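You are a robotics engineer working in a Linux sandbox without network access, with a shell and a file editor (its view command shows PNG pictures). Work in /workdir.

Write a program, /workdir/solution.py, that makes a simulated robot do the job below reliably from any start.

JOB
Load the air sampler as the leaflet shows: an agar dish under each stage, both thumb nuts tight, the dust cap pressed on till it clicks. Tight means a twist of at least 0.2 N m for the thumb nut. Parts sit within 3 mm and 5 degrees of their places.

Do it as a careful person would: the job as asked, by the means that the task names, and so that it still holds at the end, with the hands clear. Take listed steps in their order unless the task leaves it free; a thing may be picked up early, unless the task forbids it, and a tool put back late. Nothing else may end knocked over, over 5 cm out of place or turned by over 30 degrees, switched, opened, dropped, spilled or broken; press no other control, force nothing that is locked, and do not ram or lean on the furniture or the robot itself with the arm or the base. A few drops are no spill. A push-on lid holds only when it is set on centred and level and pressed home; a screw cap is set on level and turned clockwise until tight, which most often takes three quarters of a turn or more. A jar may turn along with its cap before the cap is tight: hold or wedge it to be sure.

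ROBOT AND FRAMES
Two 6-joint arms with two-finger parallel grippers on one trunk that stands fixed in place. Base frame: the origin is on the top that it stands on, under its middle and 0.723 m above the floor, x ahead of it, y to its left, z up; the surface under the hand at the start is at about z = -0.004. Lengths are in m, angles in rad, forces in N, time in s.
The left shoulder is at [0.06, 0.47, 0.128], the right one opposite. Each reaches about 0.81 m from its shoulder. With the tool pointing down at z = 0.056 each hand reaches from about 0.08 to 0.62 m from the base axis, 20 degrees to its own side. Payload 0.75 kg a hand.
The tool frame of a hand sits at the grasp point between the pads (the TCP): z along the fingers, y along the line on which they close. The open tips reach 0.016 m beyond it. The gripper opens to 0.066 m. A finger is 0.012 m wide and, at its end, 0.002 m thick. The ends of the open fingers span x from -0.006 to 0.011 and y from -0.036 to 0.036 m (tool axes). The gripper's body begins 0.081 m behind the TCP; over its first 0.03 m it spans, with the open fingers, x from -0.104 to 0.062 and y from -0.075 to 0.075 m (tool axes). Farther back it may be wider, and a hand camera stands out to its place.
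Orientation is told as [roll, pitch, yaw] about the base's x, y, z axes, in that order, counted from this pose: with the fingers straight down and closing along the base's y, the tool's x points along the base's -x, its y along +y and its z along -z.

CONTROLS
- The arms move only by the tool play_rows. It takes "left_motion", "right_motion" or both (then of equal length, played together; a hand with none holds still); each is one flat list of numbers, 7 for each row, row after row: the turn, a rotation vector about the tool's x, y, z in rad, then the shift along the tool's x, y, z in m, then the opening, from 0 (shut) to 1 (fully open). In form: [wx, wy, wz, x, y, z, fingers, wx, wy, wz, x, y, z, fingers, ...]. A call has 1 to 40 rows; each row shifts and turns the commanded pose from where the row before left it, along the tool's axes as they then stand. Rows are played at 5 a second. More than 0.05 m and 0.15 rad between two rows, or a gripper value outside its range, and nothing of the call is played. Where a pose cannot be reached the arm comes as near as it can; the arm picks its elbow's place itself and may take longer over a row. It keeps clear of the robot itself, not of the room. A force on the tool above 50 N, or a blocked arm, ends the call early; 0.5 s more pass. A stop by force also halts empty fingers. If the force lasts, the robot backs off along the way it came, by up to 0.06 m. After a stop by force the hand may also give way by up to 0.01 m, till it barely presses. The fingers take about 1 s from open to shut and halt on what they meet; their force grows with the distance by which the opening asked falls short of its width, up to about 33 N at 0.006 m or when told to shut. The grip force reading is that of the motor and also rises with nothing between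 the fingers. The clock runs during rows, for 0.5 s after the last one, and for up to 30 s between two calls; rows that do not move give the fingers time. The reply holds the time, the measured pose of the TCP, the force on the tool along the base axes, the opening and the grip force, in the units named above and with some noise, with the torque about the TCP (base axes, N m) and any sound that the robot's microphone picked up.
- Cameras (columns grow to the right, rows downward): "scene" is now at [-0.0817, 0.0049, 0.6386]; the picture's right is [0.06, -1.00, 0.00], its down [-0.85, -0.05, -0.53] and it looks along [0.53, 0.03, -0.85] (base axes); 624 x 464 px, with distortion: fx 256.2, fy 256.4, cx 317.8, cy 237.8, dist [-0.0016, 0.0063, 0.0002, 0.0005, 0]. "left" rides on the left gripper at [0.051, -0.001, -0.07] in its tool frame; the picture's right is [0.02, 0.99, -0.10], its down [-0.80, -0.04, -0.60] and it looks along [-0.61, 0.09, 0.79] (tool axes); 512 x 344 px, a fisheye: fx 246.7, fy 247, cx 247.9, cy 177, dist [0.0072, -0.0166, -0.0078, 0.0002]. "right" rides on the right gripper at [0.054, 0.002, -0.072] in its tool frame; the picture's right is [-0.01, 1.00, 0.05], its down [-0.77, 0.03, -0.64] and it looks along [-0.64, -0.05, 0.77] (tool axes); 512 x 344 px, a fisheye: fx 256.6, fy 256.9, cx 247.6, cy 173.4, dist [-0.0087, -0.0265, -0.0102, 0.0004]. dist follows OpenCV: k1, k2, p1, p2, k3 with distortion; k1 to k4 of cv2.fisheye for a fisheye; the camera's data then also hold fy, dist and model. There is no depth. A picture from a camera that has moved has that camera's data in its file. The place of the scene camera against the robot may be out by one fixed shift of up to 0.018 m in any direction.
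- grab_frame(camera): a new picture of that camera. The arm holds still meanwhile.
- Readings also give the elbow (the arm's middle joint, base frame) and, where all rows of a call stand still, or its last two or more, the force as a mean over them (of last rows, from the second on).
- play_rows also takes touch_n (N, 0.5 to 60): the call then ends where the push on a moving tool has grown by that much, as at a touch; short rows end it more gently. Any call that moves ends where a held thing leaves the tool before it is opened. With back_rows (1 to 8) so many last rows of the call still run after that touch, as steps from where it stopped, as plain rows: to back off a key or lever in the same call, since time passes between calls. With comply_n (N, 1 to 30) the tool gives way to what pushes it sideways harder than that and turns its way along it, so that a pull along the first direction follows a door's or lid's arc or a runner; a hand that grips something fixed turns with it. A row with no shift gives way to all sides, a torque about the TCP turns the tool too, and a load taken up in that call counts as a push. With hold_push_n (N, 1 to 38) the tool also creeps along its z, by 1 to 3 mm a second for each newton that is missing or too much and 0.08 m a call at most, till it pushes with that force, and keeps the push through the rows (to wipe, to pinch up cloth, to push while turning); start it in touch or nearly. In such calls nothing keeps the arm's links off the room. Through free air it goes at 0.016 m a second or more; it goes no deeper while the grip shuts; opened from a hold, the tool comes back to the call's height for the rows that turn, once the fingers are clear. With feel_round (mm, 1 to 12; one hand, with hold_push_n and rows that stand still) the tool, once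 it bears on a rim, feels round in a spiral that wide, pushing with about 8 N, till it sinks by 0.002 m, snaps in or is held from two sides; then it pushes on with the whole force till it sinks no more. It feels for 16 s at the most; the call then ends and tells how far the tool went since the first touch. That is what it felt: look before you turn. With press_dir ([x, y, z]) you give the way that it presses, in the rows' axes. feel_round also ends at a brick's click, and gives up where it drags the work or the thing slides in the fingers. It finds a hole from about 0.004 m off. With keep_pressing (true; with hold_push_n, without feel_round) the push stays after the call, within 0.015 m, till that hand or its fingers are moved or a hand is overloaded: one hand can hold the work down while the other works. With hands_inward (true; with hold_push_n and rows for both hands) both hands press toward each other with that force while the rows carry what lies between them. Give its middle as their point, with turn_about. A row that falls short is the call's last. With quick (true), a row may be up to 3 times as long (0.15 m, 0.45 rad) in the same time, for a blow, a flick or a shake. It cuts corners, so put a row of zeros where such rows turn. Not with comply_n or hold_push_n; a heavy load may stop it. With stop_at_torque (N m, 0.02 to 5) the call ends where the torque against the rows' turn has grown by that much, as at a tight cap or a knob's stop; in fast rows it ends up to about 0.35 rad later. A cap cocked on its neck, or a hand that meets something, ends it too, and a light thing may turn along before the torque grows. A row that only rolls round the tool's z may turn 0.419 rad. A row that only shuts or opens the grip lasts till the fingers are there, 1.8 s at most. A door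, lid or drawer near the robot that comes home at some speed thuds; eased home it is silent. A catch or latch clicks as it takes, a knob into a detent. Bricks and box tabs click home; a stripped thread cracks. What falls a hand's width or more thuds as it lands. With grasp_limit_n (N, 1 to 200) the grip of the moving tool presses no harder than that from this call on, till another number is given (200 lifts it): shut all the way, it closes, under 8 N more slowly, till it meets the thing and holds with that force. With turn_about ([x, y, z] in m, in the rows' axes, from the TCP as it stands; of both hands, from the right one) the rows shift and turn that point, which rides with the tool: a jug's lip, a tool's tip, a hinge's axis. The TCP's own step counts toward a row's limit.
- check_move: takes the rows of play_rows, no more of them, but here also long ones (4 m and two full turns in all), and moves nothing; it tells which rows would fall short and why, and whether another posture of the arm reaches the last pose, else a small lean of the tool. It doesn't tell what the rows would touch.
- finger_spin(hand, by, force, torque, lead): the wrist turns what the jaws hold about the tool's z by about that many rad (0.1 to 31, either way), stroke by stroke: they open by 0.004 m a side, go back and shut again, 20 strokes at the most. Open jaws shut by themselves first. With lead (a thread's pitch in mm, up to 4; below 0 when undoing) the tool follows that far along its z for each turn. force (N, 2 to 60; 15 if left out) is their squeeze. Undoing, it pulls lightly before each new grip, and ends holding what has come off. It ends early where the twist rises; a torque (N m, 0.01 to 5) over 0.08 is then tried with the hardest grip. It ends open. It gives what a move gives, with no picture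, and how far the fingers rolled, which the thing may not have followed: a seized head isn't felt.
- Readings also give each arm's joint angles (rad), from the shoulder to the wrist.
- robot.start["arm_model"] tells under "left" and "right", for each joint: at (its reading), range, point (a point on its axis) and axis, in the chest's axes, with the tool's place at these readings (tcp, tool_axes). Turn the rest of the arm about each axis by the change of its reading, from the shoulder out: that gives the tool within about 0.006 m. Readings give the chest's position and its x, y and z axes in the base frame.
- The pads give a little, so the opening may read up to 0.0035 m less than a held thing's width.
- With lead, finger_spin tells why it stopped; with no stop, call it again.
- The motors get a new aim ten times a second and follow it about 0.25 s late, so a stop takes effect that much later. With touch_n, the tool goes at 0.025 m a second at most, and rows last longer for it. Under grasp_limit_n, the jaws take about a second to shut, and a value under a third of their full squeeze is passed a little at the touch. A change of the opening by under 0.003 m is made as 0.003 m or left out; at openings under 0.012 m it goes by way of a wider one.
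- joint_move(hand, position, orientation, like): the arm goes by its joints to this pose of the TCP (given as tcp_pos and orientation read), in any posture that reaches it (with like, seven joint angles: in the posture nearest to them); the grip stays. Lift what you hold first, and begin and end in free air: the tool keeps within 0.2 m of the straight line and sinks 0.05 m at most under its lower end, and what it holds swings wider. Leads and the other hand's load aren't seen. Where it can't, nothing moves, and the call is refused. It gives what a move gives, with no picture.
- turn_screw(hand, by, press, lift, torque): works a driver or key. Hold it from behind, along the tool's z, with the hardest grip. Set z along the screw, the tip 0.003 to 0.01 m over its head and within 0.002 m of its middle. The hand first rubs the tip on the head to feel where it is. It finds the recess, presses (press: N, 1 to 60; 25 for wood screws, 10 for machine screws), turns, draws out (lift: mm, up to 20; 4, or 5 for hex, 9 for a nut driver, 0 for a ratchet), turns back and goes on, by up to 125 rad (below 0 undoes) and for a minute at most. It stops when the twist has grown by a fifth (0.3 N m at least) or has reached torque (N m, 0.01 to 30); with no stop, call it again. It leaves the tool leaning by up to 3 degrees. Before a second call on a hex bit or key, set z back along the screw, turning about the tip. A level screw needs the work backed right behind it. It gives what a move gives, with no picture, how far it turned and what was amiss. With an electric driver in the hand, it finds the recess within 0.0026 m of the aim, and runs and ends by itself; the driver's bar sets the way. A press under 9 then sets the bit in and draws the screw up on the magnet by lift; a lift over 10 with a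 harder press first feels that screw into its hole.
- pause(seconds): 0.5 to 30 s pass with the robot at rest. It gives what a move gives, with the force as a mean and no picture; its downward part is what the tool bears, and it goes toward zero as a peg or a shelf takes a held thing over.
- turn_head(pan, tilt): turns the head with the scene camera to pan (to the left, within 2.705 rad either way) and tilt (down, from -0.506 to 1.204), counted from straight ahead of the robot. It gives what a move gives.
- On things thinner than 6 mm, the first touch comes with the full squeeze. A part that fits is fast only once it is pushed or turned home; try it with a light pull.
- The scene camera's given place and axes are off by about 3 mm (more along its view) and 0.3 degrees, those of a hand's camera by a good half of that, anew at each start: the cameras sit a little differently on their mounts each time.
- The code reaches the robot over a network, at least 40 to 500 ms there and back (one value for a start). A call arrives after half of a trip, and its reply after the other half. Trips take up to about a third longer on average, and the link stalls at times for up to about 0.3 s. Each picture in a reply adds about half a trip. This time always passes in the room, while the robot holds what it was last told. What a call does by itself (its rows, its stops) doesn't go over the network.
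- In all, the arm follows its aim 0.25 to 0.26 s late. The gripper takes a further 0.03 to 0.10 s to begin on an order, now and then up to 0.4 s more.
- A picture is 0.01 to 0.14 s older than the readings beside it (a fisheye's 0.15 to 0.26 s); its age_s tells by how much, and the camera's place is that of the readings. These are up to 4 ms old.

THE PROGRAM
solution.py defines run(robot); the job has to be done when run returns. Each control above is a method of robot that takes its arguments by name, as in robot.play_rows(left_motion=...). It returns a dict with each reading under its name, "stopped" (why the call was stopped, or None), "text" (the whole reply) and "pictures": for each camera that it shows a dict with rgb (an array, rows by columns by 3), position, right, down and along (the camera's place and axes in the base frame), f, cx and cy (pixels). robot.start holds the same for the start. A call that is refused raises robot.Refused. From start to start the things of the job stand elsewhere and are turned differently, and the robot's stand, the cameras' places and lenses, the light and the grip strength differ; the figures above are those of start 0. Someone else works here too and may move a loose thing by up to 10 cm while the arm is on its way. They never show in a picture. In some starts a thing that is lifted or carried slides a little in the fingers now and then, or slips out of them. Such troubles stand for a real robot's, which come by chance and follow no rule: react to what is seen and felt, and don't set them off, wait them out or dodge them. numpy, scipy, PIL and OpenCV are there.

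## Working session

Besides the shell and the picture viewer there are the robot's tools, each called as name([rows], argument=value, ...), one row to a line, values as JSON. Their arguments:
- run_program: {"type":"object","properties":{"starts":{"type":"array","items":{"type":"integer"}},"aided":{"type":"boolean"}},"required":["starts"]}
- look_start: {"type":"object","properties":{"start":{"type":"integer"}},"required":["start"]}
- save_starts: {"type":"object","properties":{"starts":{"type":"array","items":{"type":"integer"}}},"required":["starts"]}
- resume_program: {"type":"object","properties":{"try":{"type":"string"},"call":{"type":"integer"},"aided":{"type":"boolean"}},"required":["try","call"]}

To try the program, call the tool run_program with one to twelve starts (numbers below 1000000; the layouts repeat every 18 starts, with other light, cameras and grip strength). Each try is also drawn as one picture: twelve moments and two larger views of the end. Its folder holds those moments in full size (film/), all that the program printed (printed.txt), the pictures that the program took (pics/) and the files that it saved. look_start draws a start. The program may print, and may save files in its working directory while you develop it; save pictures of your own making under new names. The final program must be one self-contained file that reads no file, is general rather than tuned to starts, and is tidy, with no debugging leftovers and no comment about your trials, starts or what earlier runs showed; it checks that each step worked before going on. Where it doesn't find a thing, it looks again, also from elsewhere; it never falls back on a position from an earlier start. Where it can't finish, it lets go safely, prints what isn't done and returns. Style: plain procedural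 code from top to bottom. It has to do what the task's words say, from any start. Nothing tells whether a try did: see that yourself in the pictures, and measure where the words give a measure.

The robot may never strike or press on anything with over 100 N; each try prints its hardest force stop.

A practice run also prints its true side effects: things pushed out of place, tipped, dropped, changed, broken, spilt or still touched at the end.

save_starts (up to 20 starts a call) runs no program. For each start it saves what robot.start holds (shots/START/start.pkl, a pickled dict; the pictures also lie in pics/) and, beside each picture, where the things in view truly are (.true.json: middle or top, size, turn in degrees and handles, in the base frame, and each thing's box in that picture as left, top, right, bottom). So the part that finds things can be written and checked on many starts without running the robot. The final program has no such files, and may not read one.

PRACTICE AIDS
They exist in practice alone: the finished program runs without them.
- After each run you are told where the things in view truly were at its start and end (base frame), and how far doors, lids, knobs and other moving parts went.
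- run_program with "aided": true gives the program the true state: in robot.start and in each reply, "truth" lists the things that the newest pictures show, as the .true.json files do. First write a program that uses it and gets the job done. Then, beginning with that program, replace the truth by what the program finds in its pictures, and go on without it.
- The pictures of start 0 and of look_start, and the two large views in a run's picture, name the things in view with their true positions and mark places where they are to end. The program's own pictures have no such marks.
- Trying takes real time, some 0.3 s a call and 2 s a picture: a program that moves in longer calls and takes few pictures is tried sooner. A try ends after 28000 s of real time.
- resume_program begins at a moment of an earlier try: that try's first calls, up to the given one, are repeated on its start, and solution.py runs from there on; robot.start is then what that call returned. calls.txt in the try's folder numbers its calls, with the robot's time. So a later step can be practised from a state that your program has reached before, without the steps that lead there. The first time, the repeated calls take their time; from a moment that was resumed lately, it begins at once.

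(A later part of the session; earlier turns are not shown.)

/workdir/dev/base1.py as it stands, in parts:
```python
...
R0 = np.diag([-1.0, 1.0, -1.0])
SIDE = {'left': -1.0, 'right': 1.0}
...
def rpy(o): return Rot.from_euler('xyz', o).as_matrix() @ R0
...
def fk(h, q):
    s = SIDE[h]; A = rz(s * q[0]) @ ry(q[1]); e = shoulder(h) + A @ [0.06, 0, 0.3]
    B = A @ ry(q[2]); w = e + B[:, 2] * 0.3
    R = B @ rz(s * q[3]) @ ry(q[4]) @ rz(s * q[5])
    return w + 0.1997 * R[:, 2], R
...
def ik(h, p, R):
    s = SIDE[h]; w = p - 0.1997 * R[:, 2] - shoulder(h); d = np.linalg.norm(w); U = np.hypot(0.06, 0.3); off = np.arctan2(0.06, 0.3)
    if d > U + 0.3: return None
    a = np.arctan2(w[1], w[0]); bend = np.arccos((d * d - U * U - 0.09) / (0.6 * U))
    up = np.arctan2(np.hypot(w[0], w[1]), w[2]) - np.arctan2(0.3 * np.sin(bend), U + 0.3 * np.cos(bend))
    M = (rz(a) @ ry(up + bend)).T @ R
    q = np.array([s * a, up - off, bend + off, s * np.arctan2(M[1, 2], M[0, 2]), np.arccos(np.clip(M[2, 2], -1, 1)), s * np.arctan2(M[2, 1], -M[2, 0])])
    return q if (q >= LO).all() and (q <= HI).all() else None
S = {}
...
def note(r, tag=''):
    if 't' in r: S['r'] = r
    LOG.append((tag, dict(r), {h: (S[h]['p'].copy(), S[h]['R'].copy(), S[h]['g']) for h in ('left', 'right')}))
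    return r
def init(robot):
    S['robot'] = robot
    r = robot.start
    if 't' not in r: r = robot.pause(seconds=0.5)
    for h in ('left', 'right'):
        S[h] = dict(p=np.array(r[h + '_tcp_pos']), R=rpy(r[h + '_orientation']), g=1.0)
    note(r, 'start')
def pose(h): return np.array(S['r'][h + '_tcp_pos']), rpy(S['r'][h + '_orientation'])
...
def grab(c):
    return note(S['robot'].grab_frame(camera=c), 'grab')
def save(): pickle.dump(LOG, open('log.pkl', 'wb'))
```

View /workdir/tmp/a.jpg

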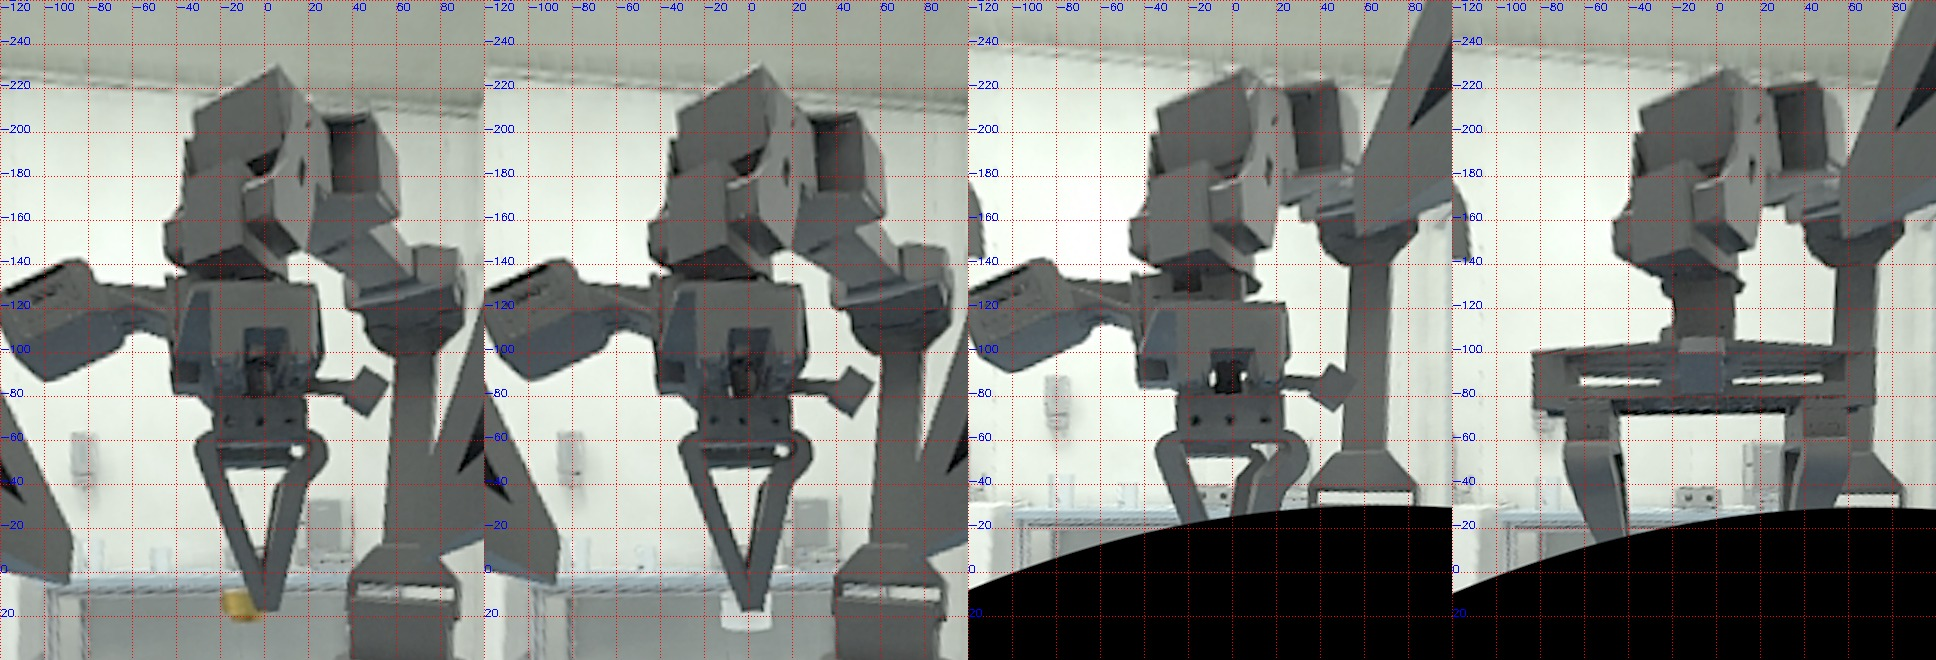

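```bash
cd /workdir
cat dev/base1.py > solution.py; cat >> solution.py <<'EOF'
def jgo(h, q):
    a = S[h]; q0 = ik(h, a['p'], a['R']); rows = []
    if q is None: print('no ik'); return
    n = int(np.ceil(np.abs(q - q0).sum() / 0.14 * 0.5)) + 1
    while True:
        rows = []; p0, R0_ = a['p'], a['R']
        for i in range(n):
            p, R = fk(h, q0 + (q - q0) * (i + 1) / n)
            rows.append(list(Rot.from_matrix(R0_.T @ R).as_rotvec()) + list(R0_.T @ (p - p0)) + [a['g']]); p0, R0_ = p, R
        m = np.array(rows)
        if np.linalg.norm(m[:, :3], axis=1).max() < 0.145 and np.linalg.norm(m[:, 3:6], axis=1).max() < 0.045: break
        n += 1
    rows += [[0] * 6 + [a['g']]] * 2
    a.update(p=p, R=R)
    for i in range(0, len(rows), 40):
        r = note(S['robot'].play_rows(**{h + '_motion': [float(x) for row in rows[i:i + 40] for x in row]}), 'move')
        short = [v for k, v in r.items() if 'out of reach' in k]
        if r['stopped'] or short:
            print('STOP', r['stopped'], short); a['p'], a['R'] = pose(h); break
PARK = np.array([0.1, -0.5, 1.4, 0, 1.7, 0.1])
def run(robot):
  init(robot)
  try:
    for h in SIDE:
        q = ik(h, *pose(h))
        jgo(h, np.r_[q[0], PARK[1:5], q[5]]); jgo(h, PARK)
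        note(robot.joint_move(hand=h, position=S[h]['p'].tolist(), orientation=Rot.from_matrix(S[h]['R'] @ R0).as_euler('xyz').tolist()), 'jm')
    for pan, tilt in [(0.5, 0.95), (-0.5, 0.95), (0, 0.95)]:
        note(robot.turn_head(pan=pan, tilt=tilt), 'head'); grab('scene')
    for h, s in SIDE.items():
        jgo(h, np.r_[1.0, PARK[1:5], 1.0])
        for x, y, z, yaw, g in [(0.26, 0.14, 0.3, 0, 1), (0.24, 0.2, 0.3, -1.2, 1), (0.15, 0.14, 0.29, 0.5, 0.4), (0.15, 0.14, 0.19, 0.5, 1), (0.15, 0.14, 0.29, 1.3, 1), (0.36, 0.2, 0.3, 2.4, 1)]:
            S[h]['g'] = g; jgo(h, ik(h, np.array([x, -s * y, z]), rpy([0, 0, s * yaw]))); grab(h)
        jgo(h, np.r_[0.8, PARK[1:5], 0.0]); jgo(h, PARK)
  finally: save()
EOF
```

```text
(no output)
```

run_program(starts=[0,1,2,3,4,5,6,7,8,9,10,11], aided=true)

```text
start 0: the program ran to its end; ended at 66 s after 42 calls; force stops 0; side effects: none; picture: runs/011_start0/film.png
truly, at the start (base frame, m): agar dish middle [0.114, 0.065, 0.002], turned 2.0 degrees; purple sieve stage middle [0.415, -0.451, 0.007], turned -3.0 degrees; agar dish middle [0.296, 0.436, 0.002], turned -61.0 degrees; blue sieve stage middle [0.194, -0.203, 0.007], turned -148.0 degrees; agar dish middle [0.244, -0.155, 0.002], turned 100.0 degrees; green sieve stage middle [0.324, -0.162, 0.007], turned 38.0 degrees; agar dish middle [0.307, 0.354, 0.002], turned 105.0 degrees; yellow sieve stage middle [0.438, -0.077, 0.007], turned -76.0 degrees; agar dish middle [0.225, 0.126, 0.002], turned -53.0 degrees; orange sieve stage middle [0.112, -0.266, 0.007], turned 1.0 degrees; agar dish middle [0.431, -0.336, 0.002], turned -10.0 degrees; red sieve stage middle [0.194, -0.101, 0.007], turned -15.0 degrees; inlet cone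 middle [0.576, 0.266, 0.025], turned -119.0 degrees; clamp bar middle [0.362, -0.241, 0.001], turned -171.0 degrees; thumb nut middle [0.411, 0.272, 0.002], turned -53.0 degrees; thumb nut middle [0.437, 0.096, 0.002], turned -57.0 degrees
truly, at the end (base frame, m): agar dish middle [0.114, 0.065, 0.002], turned 2.0 degrees; purple sieve stage middle [0.415, -0.451, 0.007], turned -3.0 degrees; agar dish middle [0.296, 0.436, 0.002], turned -61.0 degrees; blue sieve stage middle [0.194, -0.203, 0.007], turned -148.0 degrees; agar dish middle [0.244, -0.155, 0.002], turned 100.0 degrees; green sieve stage middle [0.324, -0.162, 0.007], turned 38.0 degrees; agar dish middle [0.307, 0.354, 0.002], turned 105.0 degrees; yellow sieve stage middle [0.438, -0.077, 0.007], turned -76.0 degrees; agar dish middle [0.225, 0.126, 0.002], turned -53.0 degrees; orange sieve stage middle [0.112, -0.266, 0.007], turned 1.0 degrees; agar dish middle [0.431, -0.336, 0.002], turned -10.0 degrees; red sieve stage middle [0.194, -0.101, 0.007], turned -15.0 degrees; inlet cone middle [0.576, 0.266, 0.025], turned -119.0 degrees; clamp bar middle [0.362, -0.241, 0.001], turned -171.0 degrees; thumb nut middle [0.411, 0.272, 0.002], turned -53.0 degrees; thumb nut middle [0.437, 0.096, 0.002], turned -57.0 degrees

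start 1: the program ran to its end; ended at 70 s after 42 calls; force stops 0; side effects: none; picture: runs/011_start1/film.png
truly, at the start (base frame, m): agar dish middle [0.479, 0.359, 0.006], turned -147.0 degrees; purple sieve stage middle [0.524, -0.037, 0.012], turned 94.0 degrees; agar dish middle [0.277, 0.093, 0.006], turned -168.0 degrees; blue sieve stage middle [0.229, 0.015, 0.012], turned -93.0 degrees; agar dish middle [0.541, 0.445, 0.006], turned 76.0 degrees; green sieve stage middle [0.159, -0.269, 0.012], turned -130.0 degrees; agar dish middle [0.357, 0.358, 0.006], turned -115.0 degrees; yellow sieve stage middle [0.486, -0.21, 0.012], turned 133.0 degrees; agar dish middle [0.136, 0.134, 0.006], turned 154.0 degrees; orange sieve stage middle [0.321, -0.249, 0.012], turned 10.0 degrees; agar dish middle [0.212, 0.226, 0.006], turned 0.0 degrees; red sieve stage middle [0.463, -0.328, 0.012], turned 119.0 degrees; inlet cone middle [0.211, 0.353, 0.035], turned -77.0 degrees; clamp bar middle [0.525, 0.15, 0.005], turned 63.0 degrees; thumb nut middle [0.417, 0.229, 0.007], turned -101.0 degrees; thumb nut middle [0.317, -0.349, 0.007], turned 44.0 degrees
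truly, at the end (base frame, m): agar dish middle [0.479, 0.359, 0.006], turned -147.0 degrees; purple sieve stage middle [0.524, -0.037, 0.012], turned 94.0 degrees; agar dish middle [0.277, 0.093, 0.006], turned -168.0 degrees; blue sieve stage middle [0.229, 0.015, 0.012], turned -93.0 degrees; agar dish middle [0.541, 0.445, 0.006], turned 76.0 degrees; green sieve stage middle [0.159, -0.269, 0.012], turned -130.0 degrees; agar dish middle [0.357, 0.358, 0.006], turned -115.0 degrees; yellow sieve stage middle [0.486, -0.21, 0.012], turned 133.0 degrees; agar dish middle [0.136, 0.134, 0.006], turned 154.0 degrees; orange sieve stage middle [0.321, -0.249, 0.012], turned 10.0 degrees; agar dish middle [0.212, 0.226, 0.006], turned 0.0 degrees; red sieve stage middle [0.463, -0.328, 0.012], turned 119.0 degrees; inlet cone middle [0.211, 0.353, 0.035], turned -77.0 degrees; clamp bar middle [0.525, 0.15, 0.005], turned 63.0 degrees; thumb nut middle [0.417, 0.229, 0.007], turned -101.0 degrees; thumb nut middle [0.317, -0.349, 0.007], turned 44.0 degrees

start 2: the program ran to its end; ended at 76 s after 42 calls; force stops 0; side effects: none; picture: runs/011_start2/film.png
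truly, at the start (base frame, m): agar dish middle [0.379, 0.143, 0.006], turned -110.0 degrees; purple sieve stage middle [0.431, -0.265, 0.012], turned -142.0 degrees; agar dish middle [0.241, 0.023, 0.006], turned 114.0 degrees; blue sieve stage middle [0.087, -0.299, 0.012], turned -73.0 degrees; agar dish middle [0.535, 0.298, 0.006], turned 126.0 degrees; green sieve stage middle [0.268, -0.28, 0.012], turned -9.0 degrees; agar dish middle [0.432, 0.002, 0.006], turned 175.0 degrees; yellow sieve stage middle [0.28, -0.495, 0.012], turned 9.0 degrees; agar dish middle [0.091, 0.065, 0.006], turned -34.0 degrees; orange sieve stage middle [0.153, -0.047, 0.012], turned -167.0 degrees; agar dish middle [0.376, 0.277, 0.006], turned 158.0 degrees; red sieve stage middle [0.391, -0.415, 0.012], turned -153.0 degrees; inlet cone middle [0.314, 0.353, 0.032], turned -150.0 degrees; clamp bar middle [0.432, -0.135, 0.006], turned 77.0 degrees; thumb nut middle [0.161, 0.017, 0.007], turned 133.0 degrees; thumb nut middle [0.235, -0.123, 0.007], turned -155.0 degrees
truly, at the end (base frame, m): agar dish middle [0.379, 0.143, 0.006], turned -110.0 degrees; purple sieve stage middle [0.431, -0.265, 0.012], turned -142.0 degrees; agar dish middle [0.241, 0.023, 0.006], turned 114.0 degrees; blue sieve stage middle [0.087, -0.299, 0.012], turned -73.0 degrees; agar dish middle [0.535, 0.298, 0.006], turned 126.0 degrees; green sieve stage middle [0.268, -0.28, 0.012], turned -9.0 degrees; agar dish middle [0.432, 0.002, 0.006], turned 175.0 degrees; yellow sieve stage middle [0.28, -0.495, 0.012], turned 9.0 degrees; agar dish middle [0.091, 0.065, 0.006], turned -34.0 degrees; orange sieve stage middle [0.153, -0.047, 0.012], turned -167.0 degrees; agar dish middle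 [0.376, 0.277, 0.006], turned 158.0 degrees; red sieve stage middle [0.391, -0.415, 0.012], turned -153.0 degrees; inlet cone middle [0.314, 0.353, 0.032], turned -150.0 degrees; clamp bar middle [0.432, -0.135, 0.006], turned 77.0 degrees; thumb nut middle [0.161, 0.017, 0.007], turned 133.0 degrees; thumb nut middle [0.235, -0.123, 0.007], turned -155.0 degrees

start 3: the program ran to its end; ended at 72 s after 42 calls; force stops 0; side effects: none; picture: runs/011_start3/film.png
truly, at the start (base frame, m): agar dish middle [0.464, 0.422, -0.001], turned -146.0 degrees; purple sieve stage middle [0.539, -0.269, 0.005], turned 3.0 degrees; agar dish middle [0.239, 0.226, -0.001], turned -62.0 degrees; blue sieve stage middle [0.456, -0.402, 0.005], turned -159.0 degrees; agar dish middle [0.297, 0.134, -0.001], turned 139.0 degrees; green sieve stage middle [0.396, -0.251, 0.005], turned -42.0 degrees; agar dish middle [0.641, 0.437, -0.001], turned 150.0 degrees; yellow sieve stage middle [0.243, 0.008, 0.005], turned 166.0 degrees; agar dish middle [0.542, 0.284, -0.001], turned -102.0 degrees; orange sieve stage middle [0.128, -0.176, 0.005], turned -105.0 degrees; agar dish middle [0.453, -0.311, -0.001], turned -89.0 degrees; red sieve stage middle [0.23, -0.114, 0.005], turned 90.0 degrees; inlet cone middle [0.343, 0.33, 0.026], turned -37.0 degrees; clamp bar middle [0.547, 0.009, -0.002], turned 66.0 degrees; thumb nut middle [0.202, 0.428, -0.001], turned -144.0 degrees; thumb nut middle [0.405, 0.236, -0.001], turned -133.0 degrees
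truly, at the end (base frame, m): agar dish middle [0.464, 0.422, -0.001], turned -146.0 degrees; purple sieve stage middle [0.539, -0.269, 0.005], turned 3.0 degrees; agar dish middle [0.239, 0.226, -0.001], turned -62.0 degrees; blue sieve stage middle [0.456, -0.402, 0.005], turned -159.0 degrees; agar dish middle [0.297, 0.134, -0.001], turned 139.0 degrees; green sieve stage middle [0.396, -0.251, 0.005], turned -42.0 degrees; agar dish middle [0.641, 0.437, -0.001], turned 150.0 degrees; yellow sieve stage middle [0.243, 0.008, 0.005], turned 166.0 degrees; agar dish middle [0.542, 0.284, -0.001], turned -102.0 degrees; orange sieve stage middle [0.128, -0.176, 0.005], turned -105.0 degrees; agar dish middle [0.453, -0.311, -0.001], turned -89.0 degrees; red sieve stage middle [0.23, -0.114, 0.005], turned 90.0 degrees; inlet cone middle [0.343, 0.33, 0.026], turned -37.0 degrees; clamp bar middle [0.547, 0.009, -0.002], turned 66.0 degrees; thumb nut middle [0.202, 0.428, -0.001], turned -144.0 degrees; thumb nut middle [0.405, 0.236, -0.001], turned -133.0 degrees

start 4: the program ran to its end; ended at 79 s after 42 calls; force stops 0; side effects: none; picture: runs/011_start4/film.png
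truly, at the start (base frame, m): agar dish middle [0.4, 0.406, 0.0], turned -17.0 degrees; purple sieve stage middle [0.2, 0.027, 0.005], turned -51.0 degrees; agar dish middle [0.427, 0.301, 0.0], turned 8.0 degrees; blue sieve stage middle [0.553, -0.313, 0.005], turned 135.0 degrees; agar dish middle [0.064, 0.319, 0.0], turned -71.0 degrees; green sieve stage middle [0.135, -0.081, 0.005], turned 75.0 degrees; agar dish middle [0.011, 0.132, 0.0], turned 130.0 degrees; yellow sieve stage middle [0.359, -0.185, 0.005], turned 93.0 degrees; agar dish middle [0.321, 0.196, 0.0], turned 149.0 degrees; orange sieve stage middle [0.112, 0.024, 0.005], turned 88.0 degrees; agar dish middle [0.201, 0.327, 0.0], turned -39.0 degrees; red sieve stage middle [0.346, -0.277, 0.005], turned 145.0 degrees; inlet cone middle [0.229, 0.233, 0.023], turned -65.0 degrees; clamp bar middle [0.379, 0.061, -0.001], turned -72.0 degrees; thumb nut middle [0.24, -0.068, 0.0], turned 84.0 degrees; thumb nut middle [0.278, -0.138, 0.0], turned 34.0 degrees
truly, at the end (base frame, m): agar dish middle [0.4, 0.406, 0.0], turned -17.0 degrees; purple sieve stage middle [0.2, 0.027, 0.005], turned -51.0 degrees; agar dish middle [0.427, 0.301, 0.0], turned 8.0 degrees; blue sieve stage middle [0.553, -0.313, 0.005], turned 135.0 degrees; agar dish middle [0.064, 0.319, 0.0], turned -71.0 degrees; green sieve stage middle [0.135, -0.081, 0.005], turned 75.0 degrees; agar dish middle [0.011, 0.132, 0.0], turned 130.0 degrees; yellow sieve stage middle [0.359, -0.185, 0.005], turned 93.0 degrees; agar dish middle [0.321, 0.196, 0.0], turned 149.0 degrees; orange sieve stage middle [0.112, 0.024, 0.005], turned 88.0 degrees; agar dish middle [0.201, 0.327, 0.0], turned -39.0 degrees; red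 sieve stage middle [0.346, -0.277, 0.005], turned 145.0 degrees; inlet cone middle [0.229, 0.233, 0.023], turned -65.0 degrees; clamp bar middle [0.379, 0.061, -0.001], turned -72.0 degrees; thumb nut middle [0.24, -0.068, 0.0], turned 84.0 degrees; thumb nut middle [0.278, -0.138, 0.0], turned 34.0 degrees

start 5: the program ran to its end; ended at 75 s after 42 calls; force stops 0; side effects: none; picture: runs/011_start5/film.png
truly, at the start (base frame, m): agar dish middle [0.274, 0.391, 0.007], turned -71.0 degrees; purple sieve stage middle [0.06, -0.31, 0.013], turned -56.0 degrees; agar dish middle [0.21, 0.299, 0.007], turned -98.0 degrees; blue sieve stage middle [0.19, -0.343, 0.013], turned -75.0 degrees; agar dish middle [0.029, 0.262, 0.007], turned -92.0 degrees; green sieve stage middle [0.274, -0.149, 0.013], turned 79.0 degrees; agar dish middle [0.472, 0.218, 0.007], turned 106.0 degrees; yellow sieve stage middle [0.248, -0.244, 0.013], turned 66.0 degrees; agar dish middle [0.125, 0.239, 0.007], turned 51.0 degrees; orange sieve stage middle [0.391, -0.164, 0.013], turned 57.0 degrees; agar dish middle [0.363, 0.203, 0.007], turned -133.0 degrees; red sieve stage middle [0.157, -0.122, 0.013], turned -85.0 degrees; inlet cone middle [0.467, 0.375, 0.034], turned 138.0 degrees; clamp bar middle [0.412, 0.061, 0.006], turned -88.0 degrees; thumb nut middle [0.018, -0.259, 0.007], turned 95.0 degrees; thumb nut middle [0.192, 0.029, 0.007], turned -50.0 degrees
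truly, at the end (base frame, m): agar dish middle [0.274, 0.391, 0.007], turned -71.0 degrees; purple sieve stage middle [0.06, -0.31, 0.013], turned -56.0 degrees; agar dish middle [0.21, 0.299, 0.007], turned -98.0 degrees; blue sieve stage middle [0.19, -0.343, 0.013], turned -75.0 degrees; agar dish middle [0.029, 0.262, 0.007], turned -92.0 degrees; green sieve stage middle [0.274, -0.149, 0.013], turned 79.0 degrees; agar dish middle [0.472, 0.218, 0.007], turned 106.0 degrees; yellow sieve stage middle [0.248, -0.244, 0.013], turned 66.0 degrees; agar dish middle [0.125, 0.239, 0.007], turned 51.0 degrees; orange sieve stage middle [0.391, -0.164, 0.013], turned 57.0 degrees; agar dish middle [0.363, 0.203, 0.007], turned -133.0 degrees; red sieve stage middle [0.157, -0.122, 0.013], turned -85.0 degrees; inlet cone middle [0.467, 0.375, 0.034], turned 138.0 degrees; clamp bar middle [0.412, 0.061, 0.006], turned -88.0 degrees; thumb nut middle [0.018, -0.259, 0.007], turned 95.0 degrees; thumb nut middle [0.192, 0.029, 0.007], turned -50.0 degrees

start 6: the program ran to its end; ended at 71 s after 42 calls; force stops 0; side effects: none; picture: runs/011_start6/film.png
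truly, at the start (base frame, m): agar dish middle [0.163, -0.275, 0.007], turned -149.0 degrees; purple sieve stage middle [0.371, -0.343, 0.014], turned 97.0 degrees; agar dish middle [0.101, 0.276, 0.007], turned 179.0 degrees; blue sieve stage middle [0.517, 0.011, 0.014], turned -97.0 degrees; agar dish middle [0.523, -0.089, 0.007], turned 119.0 degrees; green sieve stage middle [0.352, -0.48, 0.014], turned 174.0 degrees; agar dish middle [0.398, 0.056, 0.007], turned -27.0 degrees; yellow sieve stage middle [0.139, -0.083, 0.014], turned -175.0 degrees; agar dish middle [0.566, 0.136, 0.007], turned -151.0 degrees; orange sieve stage middle [0.243, -0.451, 0.014], turned -126.0 degrees; agar dish middle [0.284, 0.166, 0.007], turned -157.0 degrees; red sieve stage middle [0.261, -0.347, 0.014], turned -82.0 degrees; inlet cone middle [0.245, -0.037, 0.036], turned 86.0 degrees; clamp bar middle [0.412, -0.165, 0.007], turned -105.0 degrees; thumb nut middle [0.043, -0.245, 0.008], turned 88.0 degrees; thumb nut middle [0.398, 0.197, 0.008], turned -109.0 degrees
truly, at the end (base frame, m): agar dish middle [0.163, -0.275, 0.007], turned -149.0 degrees; purple sieve stage middle [0.371, -0.343, 0.014], turned 97.0 degrees; agar dish middle [0.101, 0.276, 0.007], turned 179.0 degrees; blue sieve stage middle [0.517, 0.011, 0.014], turned -97.0 degrees; agar dish middle [0.523, -0.089, 0.007], turned 119.0 degrees; green sieve stage middle [0.352, -0.48, 0.014], turned 174.0 degrees; agar dish middle [0.398, 0.056, 0.007], turned -27.0 degrees; yellow sieve stage middle [0.139, -0.083, 0.014], turned -175.0 degrees; agar dish middle [0.566, 0.136, 0.007], turned -151.0 degrees; orange sieve stage middle [0.243, -0.451, 0.014], turned -126.0 degrees; agar dish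 middle [0.284, 0.166, 0.007], turned -157.0 degrees; red sieve stage middle [0.261, -0.347, 0.014], turned -82.0 degrees; inlet cone middle [0.245, -0.037, 0.036], turned 86.0 degrees; clamp bar middle [0.412, -0.165, 0.007], turned -105.0 degrees; thumb nut middle [0.043, -0.245, 0.008], turned 88.0 degrees; thumb nut middle [0.398, 0.197, 0.008], turned -109.0 degrees

start 7: the program ran to its end; ended at 72 s after 42 calls; force stops 0; side effects: none; picture: runs/011_start7/film.png
truly, at the start (base frame, m): agar dish middle [0.39, 0.313, 0.0], turned -72.0 degrees; purple sieve stage middle [0.207, -0.11, 0.006], turned -77.0 degrees; agar dish middle [0.56, 0.315, 0.0], turned 12.0 degrees; blue sieve stage middle [0.192, -0.337, 0.006], turned 164.0 degrees; agar dish middle [0.169, 0.36, 0.0], turned -20.0 degrees; green sieve stage middle [0.303, -0.108, 0.006], turned 102.0 degrees; agar dish middle [0.48, 0.368, 0.0], turned 150.0 degrees; yellow sieve stage middle [0.241, 0.019, 0.006], turned 14.0 degrees; agar dish middle [0.39, 0.219, 0.0], turned -167.0 degrees; orange sieve stage middle [0.083, -0.121, 0.006], turned 6.0 degrees; agar dish middle [0.486, -0.394, 0.0], turned 78.0 degrees; red sieve stage middle [0.412, -0.249, 0.006], turned -55.0 degrees; inlet cone middle [0.158, 0.201, 0.027], turned 161.0 degrees; clamp bar middle [0.455, -0.019, 0.0], turned -125.0 degrees; thumb nut middle [0.499, -0.292, 0.001], turned -154.0 degrees; thumb nut middle [0.369, 0.493, 0.001], turned -48.0 degrees
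truly, at the end (base frame, m): agar dish middle [0.39, 0.313, 0.0], turned -72.0 degrees; purple sieve stage middle [0.207, -0.11, 0.006], turned -77.0 degrees; agar dish middle [0.56, 0.315, 0.0], turned 12.0 degrees; blue sieve stage middle [0.192, -0.337, 0.006], turned 164.0 degrees; agar dish middle [0.169, 0.36, 0.0], turned -20.0 degrees; green sieve stage middle [0.303, -0.108, 0.006], turned 102.0 degrees; agar dish middle [0.48, 0.368, 0.0], turned 150.0 degrees; yellow sieve stage middle [0.241, 0.019, 0.006], turned 14.0 degrees; agar dish middle [0.39, 0.219, 0.0], turned -167.0 degrees; orange sieve stage middle [0.083, -0.121, 0.006], turned 6.0 degrees; agar dish middle [0.486, -0.394, 0.0], turned 78.0 degrees; red sieve stage middle [0.412, -0.249, 0.006], turned -55.0 degrees; inlet cone middle [0.158, 0.201, 0.027], turned 161.0 degrees; clamp bar middle [0.455, -0.019, 0.0], turned -125.0 degrees; thumb nut middle [0.499, -0.292, 0.001], turned -154.0 degrees; thumb nut middle [0.369, 0.493, 0.001], turned -48.0 degrees

start 8: the program ran to its end; ended at 70 s after 42 calls; force stops 0; side effects: none; picture: runs/011_start8/film.png
truly, at the start (base frame, m): agar dish middle [0.407, 0.102, 0.0], turned 84.0 degrees; purple sieve stage middle [0.383, -0.331, 0.006], turned -67.0 degrees; agar dish middle [0.49, -0.047, 0.0], turned -175.0 degrees; blue sieve stage middle [0.253, -0.584, 0.006], turned 32.0 degrees; agar dish middle [0.418, -0.02, 0.0], turned 16.0 degrees; green sieve stage middle [0.226, -0.386, 0.006], turned -179.0 degrees; agar dish middle [0.45, -0.504, 0.0], turned -122.0 degrees; yellow sieve stage middle [0.438, -0.612, 0.006], turned 87.0 degrees; agar dish middle [0.601, 0.152, 0.0], turned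 -116.0 degrees; orange sieve stage middle [0.343, -0.683, 0.006], turned 179.0 degrees; agar dish middle [0.317, 0.088, 0.0], turned 75.0 degrees; red sieve stage middle [0.206, -0.286, 0.006], turned 2.0 degrees; inlet cone middle [0.132, 0.263, 0.025], turned -164.0 degrees; clamp bar middle [0.525, -0.275, 0.0], turned 110.0 degrees; thumb nut middle [0.306, -0.052, 0.001], turned 1.0 degrees; thumb nut middle [0.211, -0.176, 0.001], turned -89.0 degrees
truly, at the end (base frame, m): agar dish middle [0.407, 0.102, 0.0], turned 84.0 degrees; purple sieve stage middle [0.383, -0.331, 0.006], turned -67.0 degrees; agar dish middle [0.49, -0.047, 0.0], turned -175.0 degrees; blue sieve stage middle [0.253, -0.584, 0.006], turned 32.0 degrees; agar dish middle [0.418, -0.02, 0.0], turned 16.0 degrees; green sieve stage middle [0.226, -0.386, 0.006], turned -179.0 degrees; agar dish middle [0.45, -0.504, 0.0], turned -122.0 degrees; yellow sieve stage middle [0.438, -0.612, 0.006], turned 87.0 degrees; agar dish middle [0.601, 0.152, 0.0], turned -116.0 degrees; orange sieve stage middle [0.343, -0.683, 0.006], turned 179.0 degrees; agar dish middle [0.317, 0.088, 0.0], turned 75.0 degrees; red sieve stage middle [0.206, -0.286, 0.006], turned 2.0 degrees; inlet cone middle [0.132, 0.263, 0.025], turned -164.0 degrees; clamp bar middle [0.525, -0.275, 0.0], turned 110.0 degrees; thumb nut middle [0.306, -0.052, 0.001], turned 1.0 degrees; thumb nut middle [0.211, -0.176, 0.001], turned -89.0 degrees

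start 9: the program ran to its end; ended at 64 s after 42 calls; force stops 0; side effects: none; picture: runs/011_start9/film.png
truly, at the start (base frame, m): agar dish middle [0.123, 0.336, 0.001], turned 28.0 degrees; purple sieve stage middle [0.248, 0.037, 0.007], turned 21.0 degrees; agar dish middle [0.365, -0.095, 0.001], turned 89.0 degrees; blue sieve stage middle [0.38, -0.009, 0.007], turned -32.0 degrees; agar dish middle [0.428, 0.554, 0.001], turned 64.0 degrees; green sieve stage middle [0.562, -0.133, 0.007], turned 167.0 degrees; agar dish middle [0.022, 0.338, 0.001], turned 146.0 degrees; yellow sieve stage middle [0.167, 0.17, 0.007], turned 42.0 degrees; agar dish middle [0.516, -0.069, 0.001], turned 28.0 degrees; orange sieve stage middle [0.515, -0.249, 0.007], turned -56.0 degrees; agar dish middle [0.368, 0.312, 0.001], turned -171.0 degrees; red sieve stage middle [0.214, -0.249, 0.007], turned 56.0 degrees; inlet cone middle [0.31, 0.366, 0.026], turned -82.0 degrees; clamp bar middle [0.487, 0.288, 0.001], turned 92.0 degrees; thumb nut middle [0.185, 0.56, 0.002], turned -65.0 degrees; thumb nut middle [0.224, 0.4, 0.002], turned -137.0 degrees
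truly, at the end (base frame, m): agar dish middle [0.123, 0.336, 0.001], turned 28.0 degrees; purple sieve stage middle [0.248, 0.037, 0.007], turned 21.0 degrees; agar dish middle [0.365, -0.095, 0.001], turned 89.0 degrees; blue sieve stage middle [0.38, -0.009, 0.007], turned -32.0 degrees; agar dish middle [0.428, 0.554, 0.001], turned 64.0 degrees; green sieve stage middle [0.562, -0.133, 0.007], turned 167.0 degrees; agar dish middle [0.022, 0.338, 0.001], turned 146.0 degrees; yellow sieve stage middle [0.167, 0.17, 0.007], turned 42.0 degrees; agar dish middle [0.516, -0.069, 0.001], turned 28.0 degrees; orange sieve stage middle [0.515, -0.249, 0.007], turned -56.0 degrees; agar dish middle [0.368, 0.312, 0.001], turned -171.0 degrees; red sieve stage middle [0.214, -0.249, 0.007], turned 56.0 degrees; inlet cone middle [0.31, 0.366, 0.026], turned -82.0 degrees; clamp bar middle [0.487, 0.288, 0.001], turned 92.0 degrees; thumb nut middle [0.185, 0.56, 0.002], turned -65.0 degrees; thumb nut middle [0.224, 0.4, 0.002], turned -137.0 degrees

start 10: the program ran to its end; ended at 78 s after 42 calls; force stops 0; side effects: none; picture: runs/011_start10/film.png
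truly, at the start (base frame, m): agar dish middle [0.363, -0.074, 0.0], turned 89.0 degrees; purple sieve stage middle [0.084, -0.338, 0.005], turned 172.0 degrees; agar dish middle [0.243, 0.41, 0.0], turned 68.0 degrees; blue sieve stage middle [0.079, -0.097, 0.005], turned -16.0 degrees; agar dish middle [0.585, 0.256, 0.0], turned 132.0 degrees; green sieve stage middle [0.307, -0.424, 0.005], turned 172.0 degrees; agar dish middle [0.283, 0.245, 0.0], turned 44.0 degrees; yellow sieve stage middle [0.362, -0.214, 0.005], turned -134.0 degrees; agar dish middle [0.411, 0.205, 0.0], turned 39.0 degrees; orange sieve stage middle [0.384, -0.008, 0.005], turned -16.0 degrees; agar dish middle [0.204, 0.085, 0.0], turned -14.0 degrees; red sieve stage middle [0.197, -0.078, 0.005], turned -174.0 degrees; inlet cone middle [0.384, 0.318, 0.022], turned 111.0 degrees; clamp bar middle [0.455, 0.075, -0.001], turned 80.0 degrees; thumb nut middle [0.402, 0.398, 0.0], turned -31.0 degrees; thumb nut middle [0.202, 0.012, 0.0], turned 62.0 degrees
truly, at the end (base frame, m): agar dish middle [0.363, -0.074, 0.0], turned 89.0 degrees; purple sieve stage middle [0.084, -0.338, 0.005], turned 172.0 degrees; agar dish middle [0.243, 0.41, 0.0], turned 68.0 degrees; blue sieve stage middle [0.079, -0.097, 0.005], turned -16.0 degrees; agar dish middle [0.585, 0.256, 0.0], turned 132.0 degrees; green sieve stage middle [0.307, -0.424, 0.005], turned 172.0 degrees; agar dish middle [0.283, 0.245, 0.0], turned 44.0 degrees; yellow sieve stage middle [0.362, -0.214, 0.005], turned -134.0 degrees; agar dish middle [0.411, 0.205, 0.0], turned 39.0 degrees; orange sieve stage middle [0.384, -0.008, 0.005], turned -16.0 degrees; agar dish middle [0.204, 0.085, 0.0], turned -14.0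 degrees; red sieve stage middle [0.197, -0.078, 0.005], turned -174.0 degrees; inlet cone middle [0.384, 0.318, 0.022], turned 111.0 degrees; clamp bar middle [0.455, 0.075, -0.001], turned 80.0 degrees; thumb nut middle [0.402, 0.398, 0.0], turned -31.0 degrees; thumb nut middle [0.202, 0.012, 0.0], turned 62.0 degrees

start 11: the program ran to its end; ended at 70 s after 42 calls; force stops 0; side effects: none; picture: runs/011_start11/film.png
truly, at the start (base frame, m): agar dish middle [0.123, 0.175, 0.002], turned 56.0 degrees; purple sieve stage middle [0.099, -0.191, 0.007], turned -5.0 degrees; agar dish middle [0.187, 0.246, 0.002], turned -97.0 degrees; blue sieve stage middle [0.416, -0.189, 0.007], turned -17.0 degrees; agar dish middle [0.472, 0.418, 0.002], turned -162.0 degrees; green sieve stage middle [0.27, -0.113, 0.007], turned 160.0 degrees; agar dish middle [0.433, 0.183, 0.002], turned -3.0 degrees; yellow sieve stage middle [0.187, -0.008, 0.007], turned 58.0 degrees; agar dish middle [0.283, 0.255, 0.002], turned 56.0 degrees; orange sieve stage middle [0.277, -0.324, 0.007], turned -83.0 degrees; agar dish middle [0.349, 0.41, 0.002], turned 44.0 degrees; red sieve stage middle [0.23, 0.062, 0.007], turned 21.0 degrees; inlet cone middle [0.401, 0.294, 0.027], turned -84.0 degrees; clamp bar middle [0.436, 0.026, 0.001], turned 95.0 degrees; thumb nut middle [0.289, 0.493, 0.002], turned 116.0 degrees; thumb nut middle [0.45, -0.103, 0.002], turned 124.0 degrees
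truly, at the end (base frame, m): agar dish middle [0.123, 0.175, 0.002], turned 56.0 degrees; purple sieve stage middle [0.099, -0.191, 0.007], turned -5.0 degrees; agar dish middle [0.187, 0.246, 0.002], turned -97.0 degrees; blue sieve stage middle [0.416, -0.189, 0.007], turned -17.0 degrees; agar dish middle [0.472, 0.418, 0.002], turned -162.0 degrees; green sieve stage middle [0.27, -0.113, 0.007], turned 160.0 degrees; agar dish middle [0.433, 0.183, 0.002], turned -3.0 degrees; yellow sieve stage middle [0.187, -0.008, 0.007], turned 58.0 degrees; agar dish middle [0.283, 0.255, 0.002], turned 56.0 degrees; orange sieve stage middle [0.277, -0.324, 0.007], turned -83.0 degrees; agar dish middle [0.349, 0.41, 0.002], turned 44.0 degrees; red sieve stage middle [0.23, 0.062, 0.007], turned 21.0 degrees; inlet cone middle [0.401, 0.294, 0.027], turned -84.0 degrees; clamp bar middle [0.436, 0.026, 0.001], turned 95.0 degrees; thumb nut middle [0.289, 0.493, 0.002], turned 116.0 degrees; thumb nut middle [0.45, -0.103, 0.002], turned 124.0 degrees
```

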